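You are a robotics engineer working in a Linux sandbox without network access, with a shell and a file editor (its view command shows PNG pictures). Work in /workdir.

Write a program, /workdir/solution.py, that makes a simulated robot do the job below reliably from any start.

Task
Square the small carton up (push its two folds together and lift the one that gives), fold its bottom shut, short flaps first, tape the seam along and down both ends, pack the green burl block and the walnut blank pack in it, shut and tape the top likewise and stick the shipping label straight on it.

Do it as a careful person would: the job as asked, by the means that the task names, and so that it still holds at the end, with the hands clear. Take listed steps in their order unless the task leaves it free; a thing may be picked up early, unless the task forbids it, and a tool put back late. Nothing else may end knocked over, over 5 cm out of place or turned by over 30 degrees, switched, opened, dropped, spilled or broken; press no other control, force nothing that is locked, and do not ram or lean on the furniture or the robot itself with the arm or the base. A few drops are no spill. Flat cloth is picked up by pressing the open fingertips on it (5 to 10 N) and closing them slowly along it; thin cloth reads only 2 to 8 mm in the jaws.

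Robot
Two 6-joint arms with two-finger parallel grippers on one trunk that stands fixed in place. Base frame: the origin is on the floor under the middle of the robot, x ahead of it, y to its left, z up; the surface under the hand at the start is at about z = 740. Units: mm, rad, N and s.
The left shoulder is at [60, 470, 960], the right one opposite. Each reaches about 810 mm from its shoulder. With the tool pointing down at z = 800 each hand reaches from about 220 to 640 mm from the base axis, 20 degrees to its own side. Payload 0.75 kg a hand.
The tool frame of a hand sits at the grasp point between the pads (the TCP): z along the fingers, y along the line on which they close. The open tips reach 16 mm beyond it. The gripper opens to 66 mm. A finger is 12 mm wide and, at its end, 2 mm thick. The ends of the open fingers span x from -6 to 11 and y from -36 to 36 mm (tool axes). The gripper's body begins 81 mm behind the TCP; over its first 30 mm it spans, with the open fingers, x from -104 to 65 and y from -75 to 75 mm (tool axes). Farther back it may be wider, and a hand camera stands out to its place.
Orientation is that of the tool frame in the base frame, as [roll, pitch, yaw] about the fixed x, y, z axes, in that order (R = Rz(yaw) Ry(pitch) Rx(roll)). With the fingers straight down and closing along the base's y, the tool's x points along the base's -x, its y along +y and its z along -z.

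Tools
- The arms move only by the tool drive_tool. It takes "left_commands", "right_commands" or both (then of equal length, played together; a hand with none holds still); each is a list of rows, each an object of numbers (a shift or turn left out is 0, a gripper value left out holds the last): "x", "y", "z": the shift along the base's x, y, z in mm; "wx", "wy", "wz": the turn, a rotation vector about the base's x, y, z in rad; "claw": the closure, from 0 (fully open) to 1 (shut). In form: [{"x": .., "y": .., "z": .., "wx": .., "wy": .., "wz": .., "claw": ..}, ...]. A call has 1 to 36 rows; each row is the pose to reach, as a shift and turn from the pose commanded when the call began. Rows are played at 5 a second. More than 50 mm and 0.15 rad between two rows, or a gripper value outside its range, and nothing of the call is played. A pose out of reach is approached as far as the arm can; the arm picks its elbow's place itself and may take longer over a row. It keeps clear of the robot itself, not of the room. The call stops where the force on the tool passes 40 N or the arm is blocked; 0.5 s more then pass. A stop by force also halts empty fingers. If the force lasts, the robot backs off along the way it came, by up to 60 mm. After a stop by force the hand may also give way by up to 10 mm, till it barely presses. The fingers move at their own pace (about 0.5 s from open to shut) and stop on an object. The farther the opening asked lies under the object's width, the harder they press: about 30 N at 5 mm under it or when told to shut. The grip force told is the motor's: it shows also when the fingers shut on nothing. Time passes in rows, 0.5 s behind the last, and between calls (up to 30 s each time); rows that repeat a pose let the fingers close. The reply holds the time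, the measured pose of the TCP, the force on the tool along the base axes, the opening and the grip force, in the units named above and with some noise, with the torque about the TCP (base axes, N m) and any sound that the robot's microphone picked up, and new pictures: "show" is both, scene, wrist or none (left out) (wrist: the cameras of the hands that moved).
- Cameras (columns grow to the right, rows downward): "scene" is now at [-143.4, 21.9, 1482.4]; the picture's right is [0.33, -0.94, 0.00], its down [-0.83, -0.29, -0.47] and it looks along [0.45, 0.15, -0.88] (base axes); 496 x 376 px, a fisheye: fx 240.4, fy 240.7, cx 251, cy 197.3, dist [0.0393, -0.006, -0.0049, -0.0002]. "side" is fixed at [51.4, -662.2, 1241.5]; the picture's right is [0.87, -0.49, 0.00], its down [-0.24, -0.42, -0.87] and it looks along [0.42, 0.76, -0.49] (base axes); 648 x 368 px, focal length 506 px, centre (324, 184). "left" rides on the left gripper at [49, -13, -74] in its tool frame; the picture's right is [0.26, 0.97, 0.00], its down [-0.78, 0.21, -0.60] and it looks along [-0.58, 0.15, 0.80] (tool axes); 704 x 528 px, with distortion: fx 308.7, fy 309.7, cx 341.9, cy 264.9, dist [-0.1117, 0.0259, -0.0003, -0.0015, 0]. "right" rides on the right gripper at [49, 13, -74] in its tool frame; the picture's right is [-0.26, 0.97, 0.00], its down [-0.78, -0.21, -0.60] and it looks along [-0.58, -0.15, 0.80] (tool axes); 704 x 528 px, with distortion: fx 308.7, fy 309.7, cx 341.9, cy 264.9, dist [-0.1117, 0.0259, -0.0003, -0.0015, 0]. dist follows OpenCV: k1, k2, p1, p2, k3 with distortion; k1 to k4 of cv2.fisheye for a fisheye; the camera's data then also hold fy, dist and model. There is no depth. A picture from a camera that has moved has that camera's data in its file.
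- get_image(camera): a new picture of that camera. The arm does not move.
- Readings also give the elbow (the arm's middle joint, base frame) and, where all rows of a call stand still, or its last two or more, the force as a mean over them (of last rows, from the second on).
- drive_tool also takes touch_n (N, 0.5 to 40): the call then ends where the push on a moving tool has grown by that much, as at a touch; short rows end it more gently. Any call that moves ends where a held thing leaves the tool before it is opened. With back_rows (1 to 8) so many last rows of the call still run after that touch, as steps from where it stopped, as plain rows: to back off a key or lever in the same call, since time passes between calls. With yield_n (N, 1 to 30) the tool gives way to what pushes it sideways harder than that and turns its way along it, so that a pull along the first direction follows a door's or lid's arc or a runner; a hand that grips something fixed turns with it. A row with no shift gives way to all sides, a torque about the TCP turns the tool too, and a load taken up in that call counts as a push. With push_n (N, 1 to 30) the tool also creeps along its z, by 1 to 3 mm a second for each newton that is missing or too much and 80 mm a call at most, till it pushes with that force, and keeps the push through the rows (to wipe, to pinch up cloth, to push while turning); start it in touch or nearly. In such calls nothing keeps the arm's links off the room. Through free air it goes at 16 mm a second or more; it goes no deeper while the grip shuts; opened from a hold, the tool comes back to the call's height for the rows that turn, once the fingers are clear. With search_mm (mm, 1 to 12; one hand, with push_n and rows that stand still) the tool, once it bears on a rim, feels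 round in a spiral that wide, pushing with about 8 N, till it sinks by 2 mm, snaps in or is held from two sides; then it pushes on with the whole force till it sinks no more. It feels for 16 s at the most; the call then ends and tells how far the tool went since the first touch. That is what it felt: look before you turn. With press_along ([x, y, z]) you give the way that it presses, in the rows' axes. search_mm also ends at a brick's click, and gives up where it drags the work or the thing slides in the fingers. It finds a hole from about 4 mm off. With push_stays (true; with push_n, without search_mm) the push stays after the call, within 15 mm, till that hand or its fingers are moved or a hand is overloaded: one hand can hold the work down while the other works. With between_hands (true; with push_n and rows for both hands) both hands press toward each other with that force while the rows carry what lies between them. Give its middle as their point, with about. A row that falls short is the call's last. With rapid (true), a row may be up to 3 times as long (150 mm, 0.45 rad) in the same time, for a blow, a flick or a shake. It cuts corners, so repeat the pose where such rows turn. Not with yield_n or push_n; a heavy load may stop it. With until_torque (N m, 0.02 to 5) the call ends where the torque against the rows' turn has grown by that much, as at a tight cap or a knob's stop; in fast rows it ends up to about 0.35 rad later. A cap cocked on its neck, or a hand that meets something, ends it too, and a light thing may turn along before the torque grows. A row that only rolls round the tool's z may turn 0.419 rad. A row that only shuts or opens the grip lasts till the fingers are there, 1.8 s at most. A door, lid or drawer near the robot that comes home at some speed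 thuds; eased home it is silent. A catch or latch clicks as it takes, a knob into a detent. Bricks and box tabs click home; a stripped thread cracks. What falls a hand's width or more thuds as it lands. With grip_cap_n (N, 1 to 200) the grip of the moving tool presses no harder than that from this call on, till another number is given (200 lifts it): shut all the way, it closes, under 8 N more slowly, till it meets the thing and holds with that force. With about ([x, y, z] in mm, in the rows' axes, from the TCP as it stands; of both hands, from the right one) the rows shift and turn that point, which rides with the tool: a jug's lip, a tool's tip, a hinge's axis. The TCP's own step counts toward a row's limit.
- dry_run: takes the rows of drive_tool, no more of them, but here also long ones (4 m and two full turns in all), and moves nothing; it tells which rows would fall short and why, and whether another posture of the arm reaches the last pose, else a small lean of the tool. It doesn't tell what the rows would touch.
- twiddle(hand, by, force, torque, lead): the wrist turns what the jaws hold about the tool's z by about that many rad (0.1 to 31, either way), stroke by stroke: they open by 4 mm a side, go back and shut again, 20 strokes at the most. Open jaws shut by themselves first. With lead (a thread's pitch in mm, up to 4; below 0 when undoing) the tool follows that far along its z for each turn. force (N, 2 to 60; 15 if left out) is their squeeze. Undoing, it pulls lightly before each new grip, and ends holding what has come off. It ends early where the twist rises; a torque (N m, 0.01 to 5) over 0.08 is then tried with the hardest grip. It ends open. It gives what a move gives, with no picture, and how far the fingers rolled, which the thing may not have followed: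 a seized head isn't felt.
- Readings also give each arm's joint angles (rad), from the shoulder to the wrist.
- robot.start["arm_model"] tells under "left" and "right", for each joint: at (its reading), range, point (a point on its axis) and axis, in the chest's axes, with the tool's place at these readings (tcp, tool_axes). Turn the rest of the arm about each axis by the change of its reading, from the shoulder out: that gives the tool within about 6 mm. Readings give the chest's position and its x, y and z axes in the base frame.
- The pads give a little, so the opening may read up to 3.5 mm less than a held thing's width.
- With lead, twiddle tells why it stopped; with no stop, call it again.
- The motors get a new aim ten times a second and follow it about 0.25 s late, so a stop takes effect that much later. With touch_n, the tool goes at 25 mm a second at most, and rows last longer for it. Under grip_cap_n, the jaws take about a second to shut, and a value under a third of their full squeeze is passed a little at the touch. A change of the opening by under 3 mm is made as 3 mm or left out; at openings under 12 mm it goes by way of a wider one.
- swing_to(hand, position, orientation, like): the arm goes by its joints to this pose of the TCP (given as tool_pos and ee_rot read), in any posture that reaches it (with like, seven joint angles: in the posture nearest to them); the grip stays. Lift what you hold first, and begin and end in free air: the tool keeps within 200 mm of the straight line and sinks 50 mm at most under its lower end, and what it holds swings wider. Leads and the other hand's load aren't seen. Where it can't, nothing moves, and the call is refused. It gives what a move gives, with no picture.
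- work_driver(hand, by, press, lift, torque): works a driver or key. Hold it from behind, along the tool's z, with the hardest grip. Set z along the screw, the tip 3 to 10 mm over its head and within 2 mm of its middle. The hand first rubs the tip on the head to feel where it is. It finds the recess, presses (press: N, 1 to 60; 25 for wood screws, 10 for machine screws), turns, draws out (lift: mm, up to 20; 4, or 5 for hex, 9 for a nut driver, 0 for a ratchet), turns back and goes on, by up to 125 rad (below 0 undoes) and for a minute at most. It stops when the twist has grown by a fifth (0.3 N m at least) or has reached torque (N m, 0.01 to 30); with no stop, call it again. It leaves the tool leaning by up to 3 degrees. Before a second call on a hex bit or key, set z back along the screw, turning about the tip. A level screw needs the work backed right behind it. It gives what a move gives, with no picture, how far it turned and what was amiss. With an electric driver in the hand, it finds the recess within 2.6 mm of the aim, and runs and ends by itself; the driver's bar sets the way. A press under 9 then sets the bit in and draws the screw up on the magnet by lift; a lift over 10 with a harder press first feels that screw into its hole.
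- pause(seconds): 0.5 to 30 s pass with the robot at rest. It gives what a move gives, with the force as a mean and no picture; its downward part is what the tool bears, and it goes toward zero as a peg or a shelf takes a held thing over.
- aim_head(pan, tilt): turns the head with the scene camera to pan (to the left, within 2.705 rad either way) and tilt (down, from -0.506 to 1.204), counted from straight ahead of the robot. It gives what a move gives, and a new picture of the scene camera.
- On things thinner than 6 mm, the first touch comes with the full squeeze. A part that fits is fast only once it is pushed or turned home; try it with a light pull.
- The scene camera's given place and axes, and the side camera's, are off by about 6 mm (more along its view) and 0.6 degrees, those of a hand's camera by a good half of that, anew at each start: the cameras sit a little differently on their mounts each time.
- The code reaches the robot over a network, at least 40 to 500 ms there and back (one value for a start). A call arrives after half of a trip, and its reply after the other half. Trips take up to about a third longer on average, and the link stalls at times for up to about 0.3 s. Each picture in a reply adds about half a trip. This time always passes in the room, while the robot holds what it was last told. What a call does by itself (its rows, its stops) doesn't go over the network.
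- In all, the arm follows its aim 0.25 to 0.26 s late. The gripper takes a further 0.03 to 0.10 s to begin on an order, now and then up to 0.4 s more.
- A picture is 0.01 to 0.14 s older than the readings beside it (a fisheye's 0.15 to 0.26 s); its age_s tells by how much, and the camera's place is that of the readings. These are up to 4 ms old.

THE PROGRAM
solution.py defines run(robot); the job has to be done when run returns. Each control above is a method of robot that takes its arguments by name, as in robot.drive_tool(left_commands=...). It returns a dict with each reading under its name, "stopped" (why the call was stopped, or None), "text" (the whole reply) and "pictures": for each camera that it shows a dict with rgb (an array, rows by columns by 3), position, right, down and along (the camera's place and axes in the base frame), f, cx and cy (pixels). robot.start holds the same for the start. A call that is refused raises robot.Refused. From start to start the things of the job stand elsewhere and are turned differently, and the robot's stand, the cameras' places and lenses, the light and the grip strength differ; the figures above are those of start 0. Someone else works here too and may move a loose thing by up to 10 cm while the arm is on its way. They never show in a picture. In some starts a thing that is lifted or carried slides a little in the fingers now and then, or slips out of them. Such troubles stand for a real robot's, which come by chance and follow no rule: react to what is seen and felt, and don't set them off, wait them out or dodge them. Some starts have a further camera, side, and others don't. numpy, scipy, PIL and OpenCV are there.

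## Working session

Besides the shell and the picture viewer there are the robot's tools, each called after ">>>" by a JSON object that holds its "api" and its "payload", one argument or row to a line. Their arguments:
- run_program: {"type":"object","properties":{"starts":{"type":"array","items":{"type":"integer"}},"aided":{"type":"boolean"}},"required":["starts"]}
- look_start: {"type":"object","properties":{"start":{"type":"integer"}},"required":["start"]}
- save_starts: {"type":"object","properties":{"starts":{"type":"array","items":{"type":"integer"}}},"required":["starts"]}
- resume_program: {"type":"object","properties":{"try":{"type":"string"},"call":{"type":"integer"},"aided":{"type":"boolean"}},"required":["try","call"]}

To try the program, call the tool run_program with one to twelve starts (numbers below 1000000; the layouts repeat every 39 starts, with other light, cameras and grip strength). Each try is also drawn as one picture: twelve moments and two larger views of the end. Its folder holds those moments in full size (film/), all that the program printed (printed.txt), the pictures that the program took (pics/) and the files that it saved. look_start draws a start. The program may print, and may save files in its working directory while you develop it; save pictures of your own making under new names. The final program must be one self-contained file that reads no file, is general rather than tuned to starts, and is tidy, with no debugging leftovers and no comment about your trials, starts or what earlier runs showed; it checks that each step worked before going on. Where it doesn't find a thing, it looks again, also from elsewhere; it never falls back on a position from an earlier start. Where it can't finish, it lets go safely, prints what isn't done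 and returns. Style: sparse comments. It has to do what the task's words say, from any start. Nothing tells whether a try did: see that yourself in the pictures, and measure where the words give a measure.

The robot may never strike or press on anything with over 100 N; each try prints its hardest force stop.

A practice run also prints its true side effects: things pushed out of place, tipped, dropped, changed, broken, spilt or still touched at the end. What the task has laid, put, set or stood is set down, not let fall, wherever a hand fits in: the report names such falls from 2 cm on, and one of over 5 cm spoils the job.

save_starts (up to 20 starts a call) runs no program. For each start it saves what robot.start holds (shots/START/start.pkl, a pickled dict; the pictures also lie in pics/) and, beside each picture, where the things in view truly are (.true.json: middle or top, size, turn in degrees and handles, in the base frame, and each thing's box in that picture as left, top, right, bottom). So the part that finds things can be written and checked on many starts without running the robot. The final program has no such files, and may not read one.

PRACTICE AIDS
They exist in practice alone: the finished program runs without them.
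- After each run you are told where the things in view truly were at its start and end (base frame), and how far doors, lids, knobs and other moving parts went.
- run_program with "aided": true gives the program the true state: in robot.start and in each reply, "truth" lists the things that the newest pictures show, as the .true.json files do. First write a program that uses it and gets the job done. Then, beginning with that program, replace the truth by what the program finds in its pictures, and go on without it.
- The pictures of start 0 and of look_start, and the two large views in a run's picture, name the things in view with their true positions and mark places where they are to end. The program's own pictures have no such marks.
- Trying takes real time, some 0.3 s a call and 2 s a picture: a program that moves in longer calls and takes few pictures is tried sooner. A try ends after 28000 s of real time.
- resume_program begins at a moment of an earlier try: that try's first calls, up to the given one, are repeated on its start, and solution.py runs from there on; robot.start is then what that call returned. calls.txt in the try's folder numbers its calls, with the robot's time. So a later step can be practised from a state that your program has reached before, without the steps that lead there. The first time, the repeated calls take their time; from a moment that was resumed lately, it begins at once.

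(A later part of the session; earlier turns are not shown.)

```bash
cd /workdir && ls && wc src/*.py
```

```text
__pycache__
an1.py
an2.py
an3.py
an4.py
cal_cmd.pkl
cal_free.pkl
cal_load.pkl
crop.py
ed.py
ex
k1.py
last.sh
lay.py
layouts.pkl
lg.py
lib.py
lt.py
mf.sh
mk.sh
mock.py
mock_extra.py
mockall.sh
mont.py
o.sh
p.sh
pics
plib.py
q1.py
q2.py
q20.py
q21.py
q22.py
q23.py
q24.py
q25.py
q26.py
q27.py
q28.py
q3.py
q30.py
q31.py
q32.py
q33.py
q34.py
q4.py
q5.py
q6.py
q7.py
q8.py
q9.py
r1.py
r2.py
r3.py
rl.py
rt.py
runs
s.sh
shots
solution.py
src
src_ctx10a
src_ctx11a
src_ctx6
src_run082
start0
t1.py
t2.py
t3.py
t4.py
t5.py
t6.py
t7.py
t8.py
t9.py
tab.py
tab2.py
v
   219   1045   6658 src/a_core.py
   276   1763  13328 src/b_robot.py
    63    559   3378 src/c_carton.py
   149   1063   7933 src/d1_fit.py
   308   2401  16635 src/d2_eyes.py
   119    975   7147 src/dev.py
   620   4255  26976 src/e_moves.py
   497   2374  22006 src/f_job.py
  2251  14435 104061 total
```

```bash
cd /workdir && cat src/a_core.py src/b_robot.py
```

```text
import math
import re
from contextlib import suppress
from itertools import product

import cv2
import numpy as np
from scipy import ndimage
from scipy.optimize import least_squares
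from scipy.spatial.transform import Rotation

X, Y, Z = np.eye(3)
DOWN = np.diag([-1.0, 1.0, -1.0])


class Failed(Exception):
    pass


def vec(*a):
    return np.array(a, float)


def unit(v):
    return np.asarray(v, float) / np.linalg.norm(v)


def rot(axis, deg):
    return Rotation.from_rotvec(unit(axis) * math.radians(deg)).as_matrix()


def rotvec(R):
    return Rotation.from_matrix(R).as_rotvec()


def from_rotvec(w):
    return Rotation.from_rotvec(w).as_matrix()


def pose(p=(0, 0, 0), R=np.eye(3)):
    T = np.eye(4)
    T[:3, :3], T[:3, 3] = R, p
    return T


def inv(T):
    return pose(-T[:3, :3].T @ T[:3, 3], T[:3, :3].T)


def apply(T, p):
    return np.asarray(p, float) @ T[:3, :3].T + T[:3, 3]


def shifted(T, d):
    return pose(T[:3, 3] + d, T[:3, :3])


def blend(A, B, s):
    w = rotvec(B[:3, :3] @ A[:3, :3].T)
    return pose(A[:3, 3] + s * (B[:3, 3] - A[:3, 3]), from_rotvec(s * w) @ A[:3, :3])


def gap(A, B):
    return np.linalg.norm(B[:3, 3] - A[:3, 3]), np.linalg.norm(rotvec(B[:3, :3] @ A[:3, :3].T))


def aim(z, x):
    """Tool axes with the fingers along z and the camera's side as near to x as can be."""
    z = unit(z)
    y = unit(np.cross(z, x))
    return np.column_stack([np.cross(y, z), y, z])


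def ry(a):
    c, s = math.cos(a), math.sin(a)
    return np.array([[c, 0, s], [0, 1, 0], [-s, 0, c]])


def rz(a):
    c, s = math.cos(a), math.sin(a)
    return np.array([[c, -s, 0], [s, c, 0], [0, 0, 1]])


def placed(x, y, z, yaw):
    return pose((x, y, z), rz(math.radians(yaw)))


def heading(T):
    return math.degrees(math.atan2(T[1, 0], T[0, 0]))


def outside(points, T, half):
    """How far points lie outside a box; below zero inside it."""
    e = np.abs(apply(inv(T), points)) - half
    return np.linalg.norm(np.maximum(e, 0), axis=-1) + np.minimum(e.max(-1), 0)


UPPER, CRANK, FORE, HAND = 305.9, 0.196, 300.0, 199.8
Q_LOW = vec(-3.05, -1.81, 0.035, -3.05, -1.83, -3.05)
Q_HIGH = vec(3.05, 1.22, 3.10, 3.05, 2.19, 3.05)
SIGN = {"left": -1, "right": 1}
# How far each arm's six joints and its shoulder are from where the robot believes them; calibration fills this in.
AS_READ = np.zeros(9)
errors = dict.fromkeys(SIGN, AS_READ)


def shoulder(side):
    return vec(60, -470 * SIGN[side], 960)


def forward(side, q, joints=False, error=None):
    s, error = SIGN[side], errors[side] if error is None else error
    q = q + error[:6]
    R = rz(s * q[0])
    elbow = shoulder(side) + error[6:] + R @ ry(q[1] + CRANK) @ Z * UPPER
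    R = R @ ry(q[1] + q[2])
    wrist = elbow + R[:, 2] * FORE
    R = R @ rz(s * q[3]) @ ry(q[4]) @ rz(s * q[5])
    T = pose(wrist + R[:, 2] * HAND, R)
    return (T, elbow, wrist) if joints else T


def inverse(side, T, error=None):
    """The joint sets, elbow up, that put the tool at T, whatever the joints' ranges."""
    s, error = SIGN[side], errors[side] if error is None else error
    w = T[:3, 3] - T[:3, 2] * HAND - shoulder(side) - error[6:]
    c = (w @ w - UPPER ** 2 - FORE ** 2) / (2 * UPPER * FORE)
    if abs(c) >= 1:
        return []
    bend = math.acos(c)
    waist = math.atan2(w[1], w[0])
    q1 = math.atan2(math.hypot(w[0], w[1]), w[2]) - math.atan2(FORE * math.sin(bend), UPPER + FORE * c) - CRANK
    q2 = bend + CRANK
    M = (rz(waist) @ ry(q1 + q2)).T @ T[:3, :3]
    out = []
    for k in (1, -1):
        q3 = math.atan2(k * M[1, 2], k * M[0, 2])
        q5 = math.atan2(k * M[2, 1], -k * M[2, 0])
        out.append(vec(s * waist, q1, q2, s * q3, k * math.acos(np.clip(M[2, 2], -1, 1)), s * q5) - error[:6])
    return out


def nearest(side, T, q, error=None):
    """The joints that follow on from q when the tool goes to T."""
    sets = inverse(side, T, error)
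    for p in sets:
        p[[3, 5]] = q[[3, 5]] + (p[[3, 5]] - q[[3, 5]] + math.pi) % (2 * math.pi) - math.pi
    return min(sets, key=lambda p: np.abs(p - q).sum()) if sets else None


def margin(q):
    return min((q - Q_LOW).min(), (Q_HIGH - q).min(), q[2] - CRANK - 0.15, q[4] - 0.1)


def finely(poses):
    fine = poses[:1]
    for A, B in zip(poses, poses[1:]):
        n = math.ceil(max(gap(A, B)[0] / 40, gap(A, B)[1] / 0.15, 1))
        fine += [blend(A, B, (k + 1) / n) for k in range(n)]
    return fine


def follow(side, poses, q):
    """The joints along a path that begins at q, or None where it leaves the arm's reach."""
    way = []
    for T in finely(poses):
        q = nearest(side, T, q)
        if q is None:
            return None
        way.append(q)
    return np.array(way)


def ease(side, poses):
    """How far a path stays from the joints' ends and from a straight wrist, and the joints to begin it with."""
    sets = inverse(side, poses[0])
    way = follow(side, poses, sets[0]) if sets else None
    if way is None:
        return -9.0, None
    return min(0.3, *map(margin, way), 0.8 - np.abs(np.diff(way, axis=0)).max(initial=0)), way[0]


def posture(side, *poses):
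    score, q = ease(side, list(poses))
    if score < -0.08:
        raise Failed(f"the {side} hand can't reach {poses[-1][:3, 3].round()}")
    return q


class Camera:
    def __init__(self, picture):
        self.rgb = picture["rgb"]
        self.T = pose(picture["position"], np.column_stack([picture[k] for k in ("right", "down", "along")]))
        u, _, vt = np.linalg.svd(self.T[:3, :3])
        self.T[:3, :3] = u @ vt
        self.K = np.array([[picture["f"], 0, picture["cx"]], [0, picture.get("fy", picture["f"]), picture["cy"]], [0, 0, 1.0]])
        self.fisheye = picture.get("model") == "fisheye"
        self.dist = np.array(picture.get("dist", np.zeros(5)), float)

    def pixels(self, p):
        """Pixels of points given in the camera's own frame."""
        z = np.maximum(p[..., 2], 1e-3)
        x, y = p[..., 0] / z, p[..., 1] / z
        r2 = x * x + y * y
        d = self.dist
        if self.fisheye:
            r = np.sqrt(r2) + 1e-9
            t = np.arctan(r)
            k = t * (1 + d[0] * t ** 2 + d[1] * t ** 4 + d[2] * t ** 6 + d[3] * t ** 8) / r
            u, v = x * k, y * k
        else:
            m = np.minimum(r2, 3.0)
            k = 1 + d[0] * m + d[1] * m ** 2 + d[4] * m ** 3
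            u = x * k + 2 * d[2] * x * y + d[3] * (m + 2 * np.minimum(x * x, 3))
            v = y * k + d[2] * (m + 2 * np.minimum(y * y, 3)) + 2 * d[3] * x * y
        return np.stack([self.K[0, 0] * u + self.K[0, 2], self.K[1, 1] * v + self.K[1, 2]], -1)

    def project(self, p):
        return self.pixels(apply(inv(self.T), p))


STIFFNESS = vec(90, 207, 225, 75, 140, 18)
SAG = vec(0, 10, 10.5, 0, 0, 0) / 1000
PLAY = vec(4.5, 6.5, 7, 5, 3.5, 4) / 1000
NO_FORCE = np.zeros(3)
CLUTTER = 815.0
HULL = np.array([(0, s * y, z, r) for s in (1, -1) for y, z, r in ((33, 8, 9), (40, -35, 16), (60, -96, 20), (20, -96, 25))]
                + [(50, 0, -78, 20), (-82, 0, -115, 28), (-40, 0, -125, 20), (0, 0, -140, 35), (0, 0, -195, 40)], float)


def row(base, T, claw):
    d = T[:3, 3] - base[:3, 3]
    w = rotvec(T[:3, :3] @ base[:3, :3].T)
    out = dict(zip(("x", "y", "z", "wx", "wy", "wz"), map(float, (*d, *w))))
    if claw is not None:
        out["claw"] = float(claw)
    return out


def along_path(poses, p):
    """The pose on a path that lies nearest to the point p."""
    best = []
    for A, B in zip(poses, poses[1:]):
        d = B[:3, 3] - A[:3, 3]
        best.append(blend(A, B, np.clip((p - A[:3, 3]) @ d / max(d @ d, 1e-9), 0, 1)))
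    return min(best, key=lambda T: np.linalg.norm(T[:3, 3] - p))


class Arm:
    """goal is where the tool is meant to be; cmd is what the soft joints are told so that it gets there."""

    def __init__(self, rig, side):
        self.rig, self.side = rig, side
        self.effort, self.trend, self.lost = NO_FORCE, np.zeros(6), True
        self.carry()
        self.cmd, self.goal = self.felt_command(), self.read

    def carry(self, weight=0.0, middle=(0, 0, 0), point=(0, 0, 0), balls=()):
        """What the hand holds: its weight, its middle, the point where efforts act and balls round it (tool frame)."""
        self.weight, self.points = weight, np.array([middle, point], float)
        self.hull = np.vstack([HULL, *balls])

    def joints_at(self, raw):
        rough = np.delete(np.array(self.rig.last[self.side + "_joint angles"], float), 2)
        q = nearest(self.side, raw, rough, AS_READ)
        return rough if q is None else q

    def balls(self, q):
        T, elbow, wrist = forward(self.side, q, True)
        arm = [wrist + s * (elbow - wrist) for s in (0.2, 0.4, 0.6)]
        return np.vstack([apply(T, self.hull[:, :3]), arm]), np.append(self.hull[:, 3], [35] * 3)

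    @property
    def raw(self):
        r = self.rig.last
        return pose(r[self.side + "_tool_pos"], Rotation.from_euler("xyz", r[self.side + "_ee_rot"]).as_matrix())

    @property
    def q(self):
        return self.joints_at(self.raw)

    @property
    def read(self):
        return forward(self.side, self.q)

    @property
    def opening(self):
        return self.rig.last[self.side + "_finger_gap"]

    @property
    def force(self):
        return np.array(self.rig.last[self.side + "_contact_force"], float)

    @property
    def moment(self):
        return np.array(self.rig.last[self.side + "_moment"], float) * 1000

    def away(self, *shifts):
        """Poses at these shifts from the goal, cut short where the arm doesn't reach so far."""
        def reached(T):
            q = nearest(self.side, T, self.q)
            return q is not None and margin(q) > 0

        cuts = ((1, 1, 1), (0.5, 0.5, 1), (0, 0, 1), (0, 0, 0.6), (0, 0, 0.3))
        return [next(filter(reached, (shifted(self.goal, np.multiply(d, cut)) for cut in cuts)), self.goal) for d in shifts]

    def command(self, q, effort, trend):
        loads, torque = np.array([Z * self.weight, effort]), 0
        if loads.any():
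            p = apply(forward(self.side, q), self.points)
            torque = vec(*(np.sum((apply(forward(self.side, q + d), self.points) - p) * loads) * 10 for d in np.eye(6) * 1e-4))
        return forward(self.side, q - SAG + PLAY * trend + torque / STIFFNESS, error=AS_READ)

    def felt_command(self):
        return self.command(self.q, -self.force - Z * self.weight, 0)

    def gave_up(self, cmd):
        """After lagging far behind, the robot drops its command; the motors' force tells whether it has."""
        felt, told = (self.felt_command() - self.raw)[:3, 3], (cmd - self.raw)[:3, 3]
        return math.hypot(*told[:2]) > 18 and felt[:2] @ told[:2] < 0.35 * told[:2] @ told[:2]

    def commands(self, steps):
        q, out = nearest(self.side, self.goal, self.q), []
        q = self.q if q is None else q
        for T, effort in steps:
            new = nearest(self.side, T, q)
            if new is None or margin(new) < -0.05:
                raise Failed(f"the {self.side} hand can't reach {T[:3, 3].round()}")
            self.trend, q = np.clip(self.trend + (new - q) / 0.004, -1, 1), new
            out.append(self.command(q, effort, self.trend))
        return out


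class Rig:
    def __init__(self, robot):
        self.robot, self.last = robot, robot.start
        errors.update(left=AS_READ, right=AS_READ)
        self.left, self.right = Arm(self, "left"), Arm(self, "right")
        self.obstacles, self.sounds = {}, []

    def call(self, name, **args):
        try:
            reply = getattr(self.robot, name)(**args)
        except self.robot.Refused as why:
            raise Failed(f"{name} was refused: {why}")
        if "left_tool_pos" in reply:
            self.last = reply
        self.sounds += [str(v) for k, v in reply.items() if "heard" in k]
        return reply

    def play(self, commands, gaps, **options):
        """Send lists of commanded poses of equal length; returns why it was stopped, or None."""
        arms = list(commands)
        rows = {a: [] for a in arms}
        for i in range(len(commands[arms[0]])):
            at = {a: rows[a][-1] if rows[a] else a.cmd for a in arms}
            n = max(1, *(math.ceil(max(d / 49, w / 0.147)) for d, w in (gap(at[a], commands[a][i]) for a in arms)))
            for a in arms:
                rows[a] += [blend(at[a], commands[a][i], (k + 1) / n) for k in range(n)]
        total = len(rows[arms[0]])
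        size = math.ceil(total / math.ceil(total / 36))
        claws = {a: 1 - g / 66 for a, g in gaps.items() if g is not None}
        lists = {a.side + "_commands": [row(a.cmd, T, claws.get(a)) for T in rows[a][:size]] for a in arms}
        reply = self.call("drive_tool", **lists, **options)
        stop = reply["stopped"] or ""
        for a in arms:
            played = [a.cmd] + rows[a][:size]
            short = any(key.startswith(a.side + " hand") and "reach" in key for key in reply)
            if "row's line" in stop:
                a.cmd, a.lost = along_path(played, a.raw[:3, 3]), True
            elif stop or short or a.gave_up(played[-1]):
                a.cmd, a.lost = a.felt_command(), True
            else:
                a.cmd = played[-1]
        if stop and "row's line" not in stop:
            for a in {self.left, self.right} - set(arms):
                told, a.cmd, a.lost = a.cmd, a.felt_command(), True
                if a.effort.any() and "left the tool" in stop:
                    self.play({a: [told]}, {})
        if "left the tool" in stop:
            for a in arms:
                if a.weight and a.opening < 12:
                    a.carry()
                    return f"the {a.side} hand lost what it held"
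            size, stop = int(re.search(r"\d+", stop)[0]), ""
        if stop or size == total:
            return stop
        return self.play({a: rows[a][size:] for a in arms}, gaps, **options)

    def drive(self, paths, gaps={}, efforts={}, speed=150.0, spin=0.6, hold=0, **options):
        """Take the tools through lists of poses while they exert forces (one for all poses, or one for each).

        Returns whether it ended at a touch that was asked for."""
        arms = list(paths)
        steps = {a: [] for a in arms}
        at = {a: (a.goal, a.effort) for a in arms}
        for i in range(len(paths[arms[0]])):
            to = {a: (paths[a][i], np.broadcast_to(efforts.get(a, NO_FORCE), (len(paths[a]), 3))[i]) for a in arms}
            n = 1
            for a in arms:
                d, w = gap(at[a][0], to[a][0])
                ramp = np.linalg.norm(to[a][1] - at[a][1]) / 4
                n = max(n, math.ceil(max(d / min(speed / 5, 40), w / min(spin / 5, 0.125), ramp) - 1e-6))
            for a in arms:
                steps[a] += [(blend(at[a][0], to[a][0], s), at[a][1] + s * (to[a][1] - at[a][1])) for s in np.arange(1, n + 1) / n]
            at = to
        commands = {a: a.commands(steps[a] + steps[a][-1:] * hold) for a in arms}
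        stop = self.play(commands, gaps, **options)
        for a in arms:
            a.goal, a.effort = (a.read, NO_FORCE) if stop else at[a]
        if stop and "as much as was asked" not in stop:
            raise Failed(stop)
        return bool(stop)

    def go(self, arm, *poses, opening=None, effort=NO_FORCE, **options):
        return self.drive({arm: list(poses) or [arm.goal]}, {arm: opening}, {arm: effort}, **options)

    def trim(self, arm, T, axes=(1, 1, 1), **options):
        """Go to T as closely as the joints' friction allows."""
        error = np.zeros(3)
        for _ in range(4):
            self.go(arm, shifted(T, error), **options)
            miss = (T - arm.read)[:3, 3] * axes
            if np.abs(miss).max() < 0.7:
                break
            error += 0.8 * miss

    def seat(self, goals, effort, short=6.0, also=NO_FORCE):
        """Go to these poses and press there, wherever the surface turns out to be; returns the shifts from the poses."""
        way = unit(effort)
        depths = {a: -short for a in goals}
        for _ in range(6):
            self.drive({a: [shifted(T, depths[a] * way)] for a, T in goals.items()}, efforts={a: effort + also for a in goals}, speed=50)
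            slacks = {a: (apply(a.read, a.points[1]) - apply(a.goal, a.points[1])) @ way for a in goals}
            note('     slack', *('%.1f+%.1f F %s' % (depths[a], slacks[a], I(a.force)) for a in goals))
            if max(map(abs, slacks.values())) < 1.5:
                break
            depths = {a: depths[a] + np.clip(slacks[a], -8, 8) for a in goals}
        return [a.goal[:3, 3] - T[:3, 3] for a, T in goals.items()]

    def room(self, arm, q, others):
        """The distances of an arm from the things on the table, from each obstacle and from other balls."""
        p, r = arm.balls(q)
        out = [p[:, 2] - CLUTTER] + [outside(p, *box) for box in self.obstacles.values()]
        out += [(np.linalg.norm(p[:, None] - c, axis=2) - s).min(1) for c, s in others]
        return (np.array(out) - r).min(1)

    def route(self, arm, start, end, others):
        """Joints from start to end; the hand rises and draws in at either end as far as it must to pass clear."""
        legs = []
        for q in (start, end):
            T = forward(arm.side, q)
            home = unit((shoulder(arm.side) + 150 * X - T[:3, 3]) * (1, 1, 0))
            steps = ((0, 0), (50, 0), (40, 70), (110, 60), (110, 160), (190, 160))
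            ways = [follow(arm.side, [T, shifted(T, up * Z + min(up, back) / 3 * home), shifted(T, up * Z + back * home)], q) for up, back in steps]
            legs.append([w if k else w[:1] for k, w in enumerate(ways) if w is not None and (k == 0 or min(map(margin, w)) > 0)])
        wanted = np.minimum(np.minimum(self.room(arm, start, others), self.room(arm, end, others)) - 3, 25)
        best = (-np.inf, None)
        for _, i, j in sorted((i + j, i, j) for i in range(len(legs[0])) for j in range(len(legs[1]))):
            out, back = legs[0][i], legs[1][j][::-1]
            n = math.ceil(np.abs(back[0] - out[-1]).max() / 0.12) + 1
            way = np.vstack([out, np.linspace(out[-1], back[0], n + 1)[1:-1], back])
            best = max(best, (min((self.room(arm, q, others) - wanted).min() for q in way), way), key=lambda b: b[0])
            if best[0] >= 0:
                break
        return best[1]

    def travel(self, targets, gaps={}):
        """Go to poses in free air, or to given joint angles."""
        starts = {a: nearest(a.side, a.goal, a.q) for a in (self.left, self.right)}
        ends = {**starts, **{a: T if np.ndim(T) == 1 else posture(a.side, T) for a, T in targets.items()}}
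        ways = {a: self.route(a, starts[a], ends[a], [b.balls(q[b]) for q in (starts, ends) for b in q if b is not a]) for a in targets}
        n = max(len(w) for w in ways.values())
        paths = {a: [forward(a.side, w[min(i, len(w) - 1)]) for i in range(1, n)] for a, w in ways.items()}
        self.drive(paths, gaps, speed=200.0)
        for a in targets:
            if a.lost or gap(a.read, a.goal)[0] > 16:
                self.swing(a, a.goal)

    def swing(self, arm, T, like=None):
        q = nearest(arm.side, T, arm.q if like is None else like)
        if q is None:
            raise Failed(f"the {arm.side} hand can't reach {T[:3, 3].round()}")
        arm.trend = np.clip((q - arm.q) / 0.004, -1, 1)
        cmd = arm.command(q, NO_FORCE, arm.trend)
        reply = self.call("swing_to", hand=arm.side, position=[float(a) for a in cmd[:3, 3]],
                          orientation=[float(a) for a in Rotation.from_matrix(cmd[:3, :3]).as_euler("xyz")],
                          like=[float(a) for a in np.insert(q, 2, 0)])
        arm.effort, arm.lost = NO_FORCE, bool(reply["stopped"])
        arm.cmd, arm.goal = (arm.felt_command(), arm.read) if arm.lost else (cmd, T)
        if arm.lost:
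            raise Failed(reply["stopped"])

    def picture(self, name):
        return self.robot.get_image(camera=name)["pictures"][name]
```

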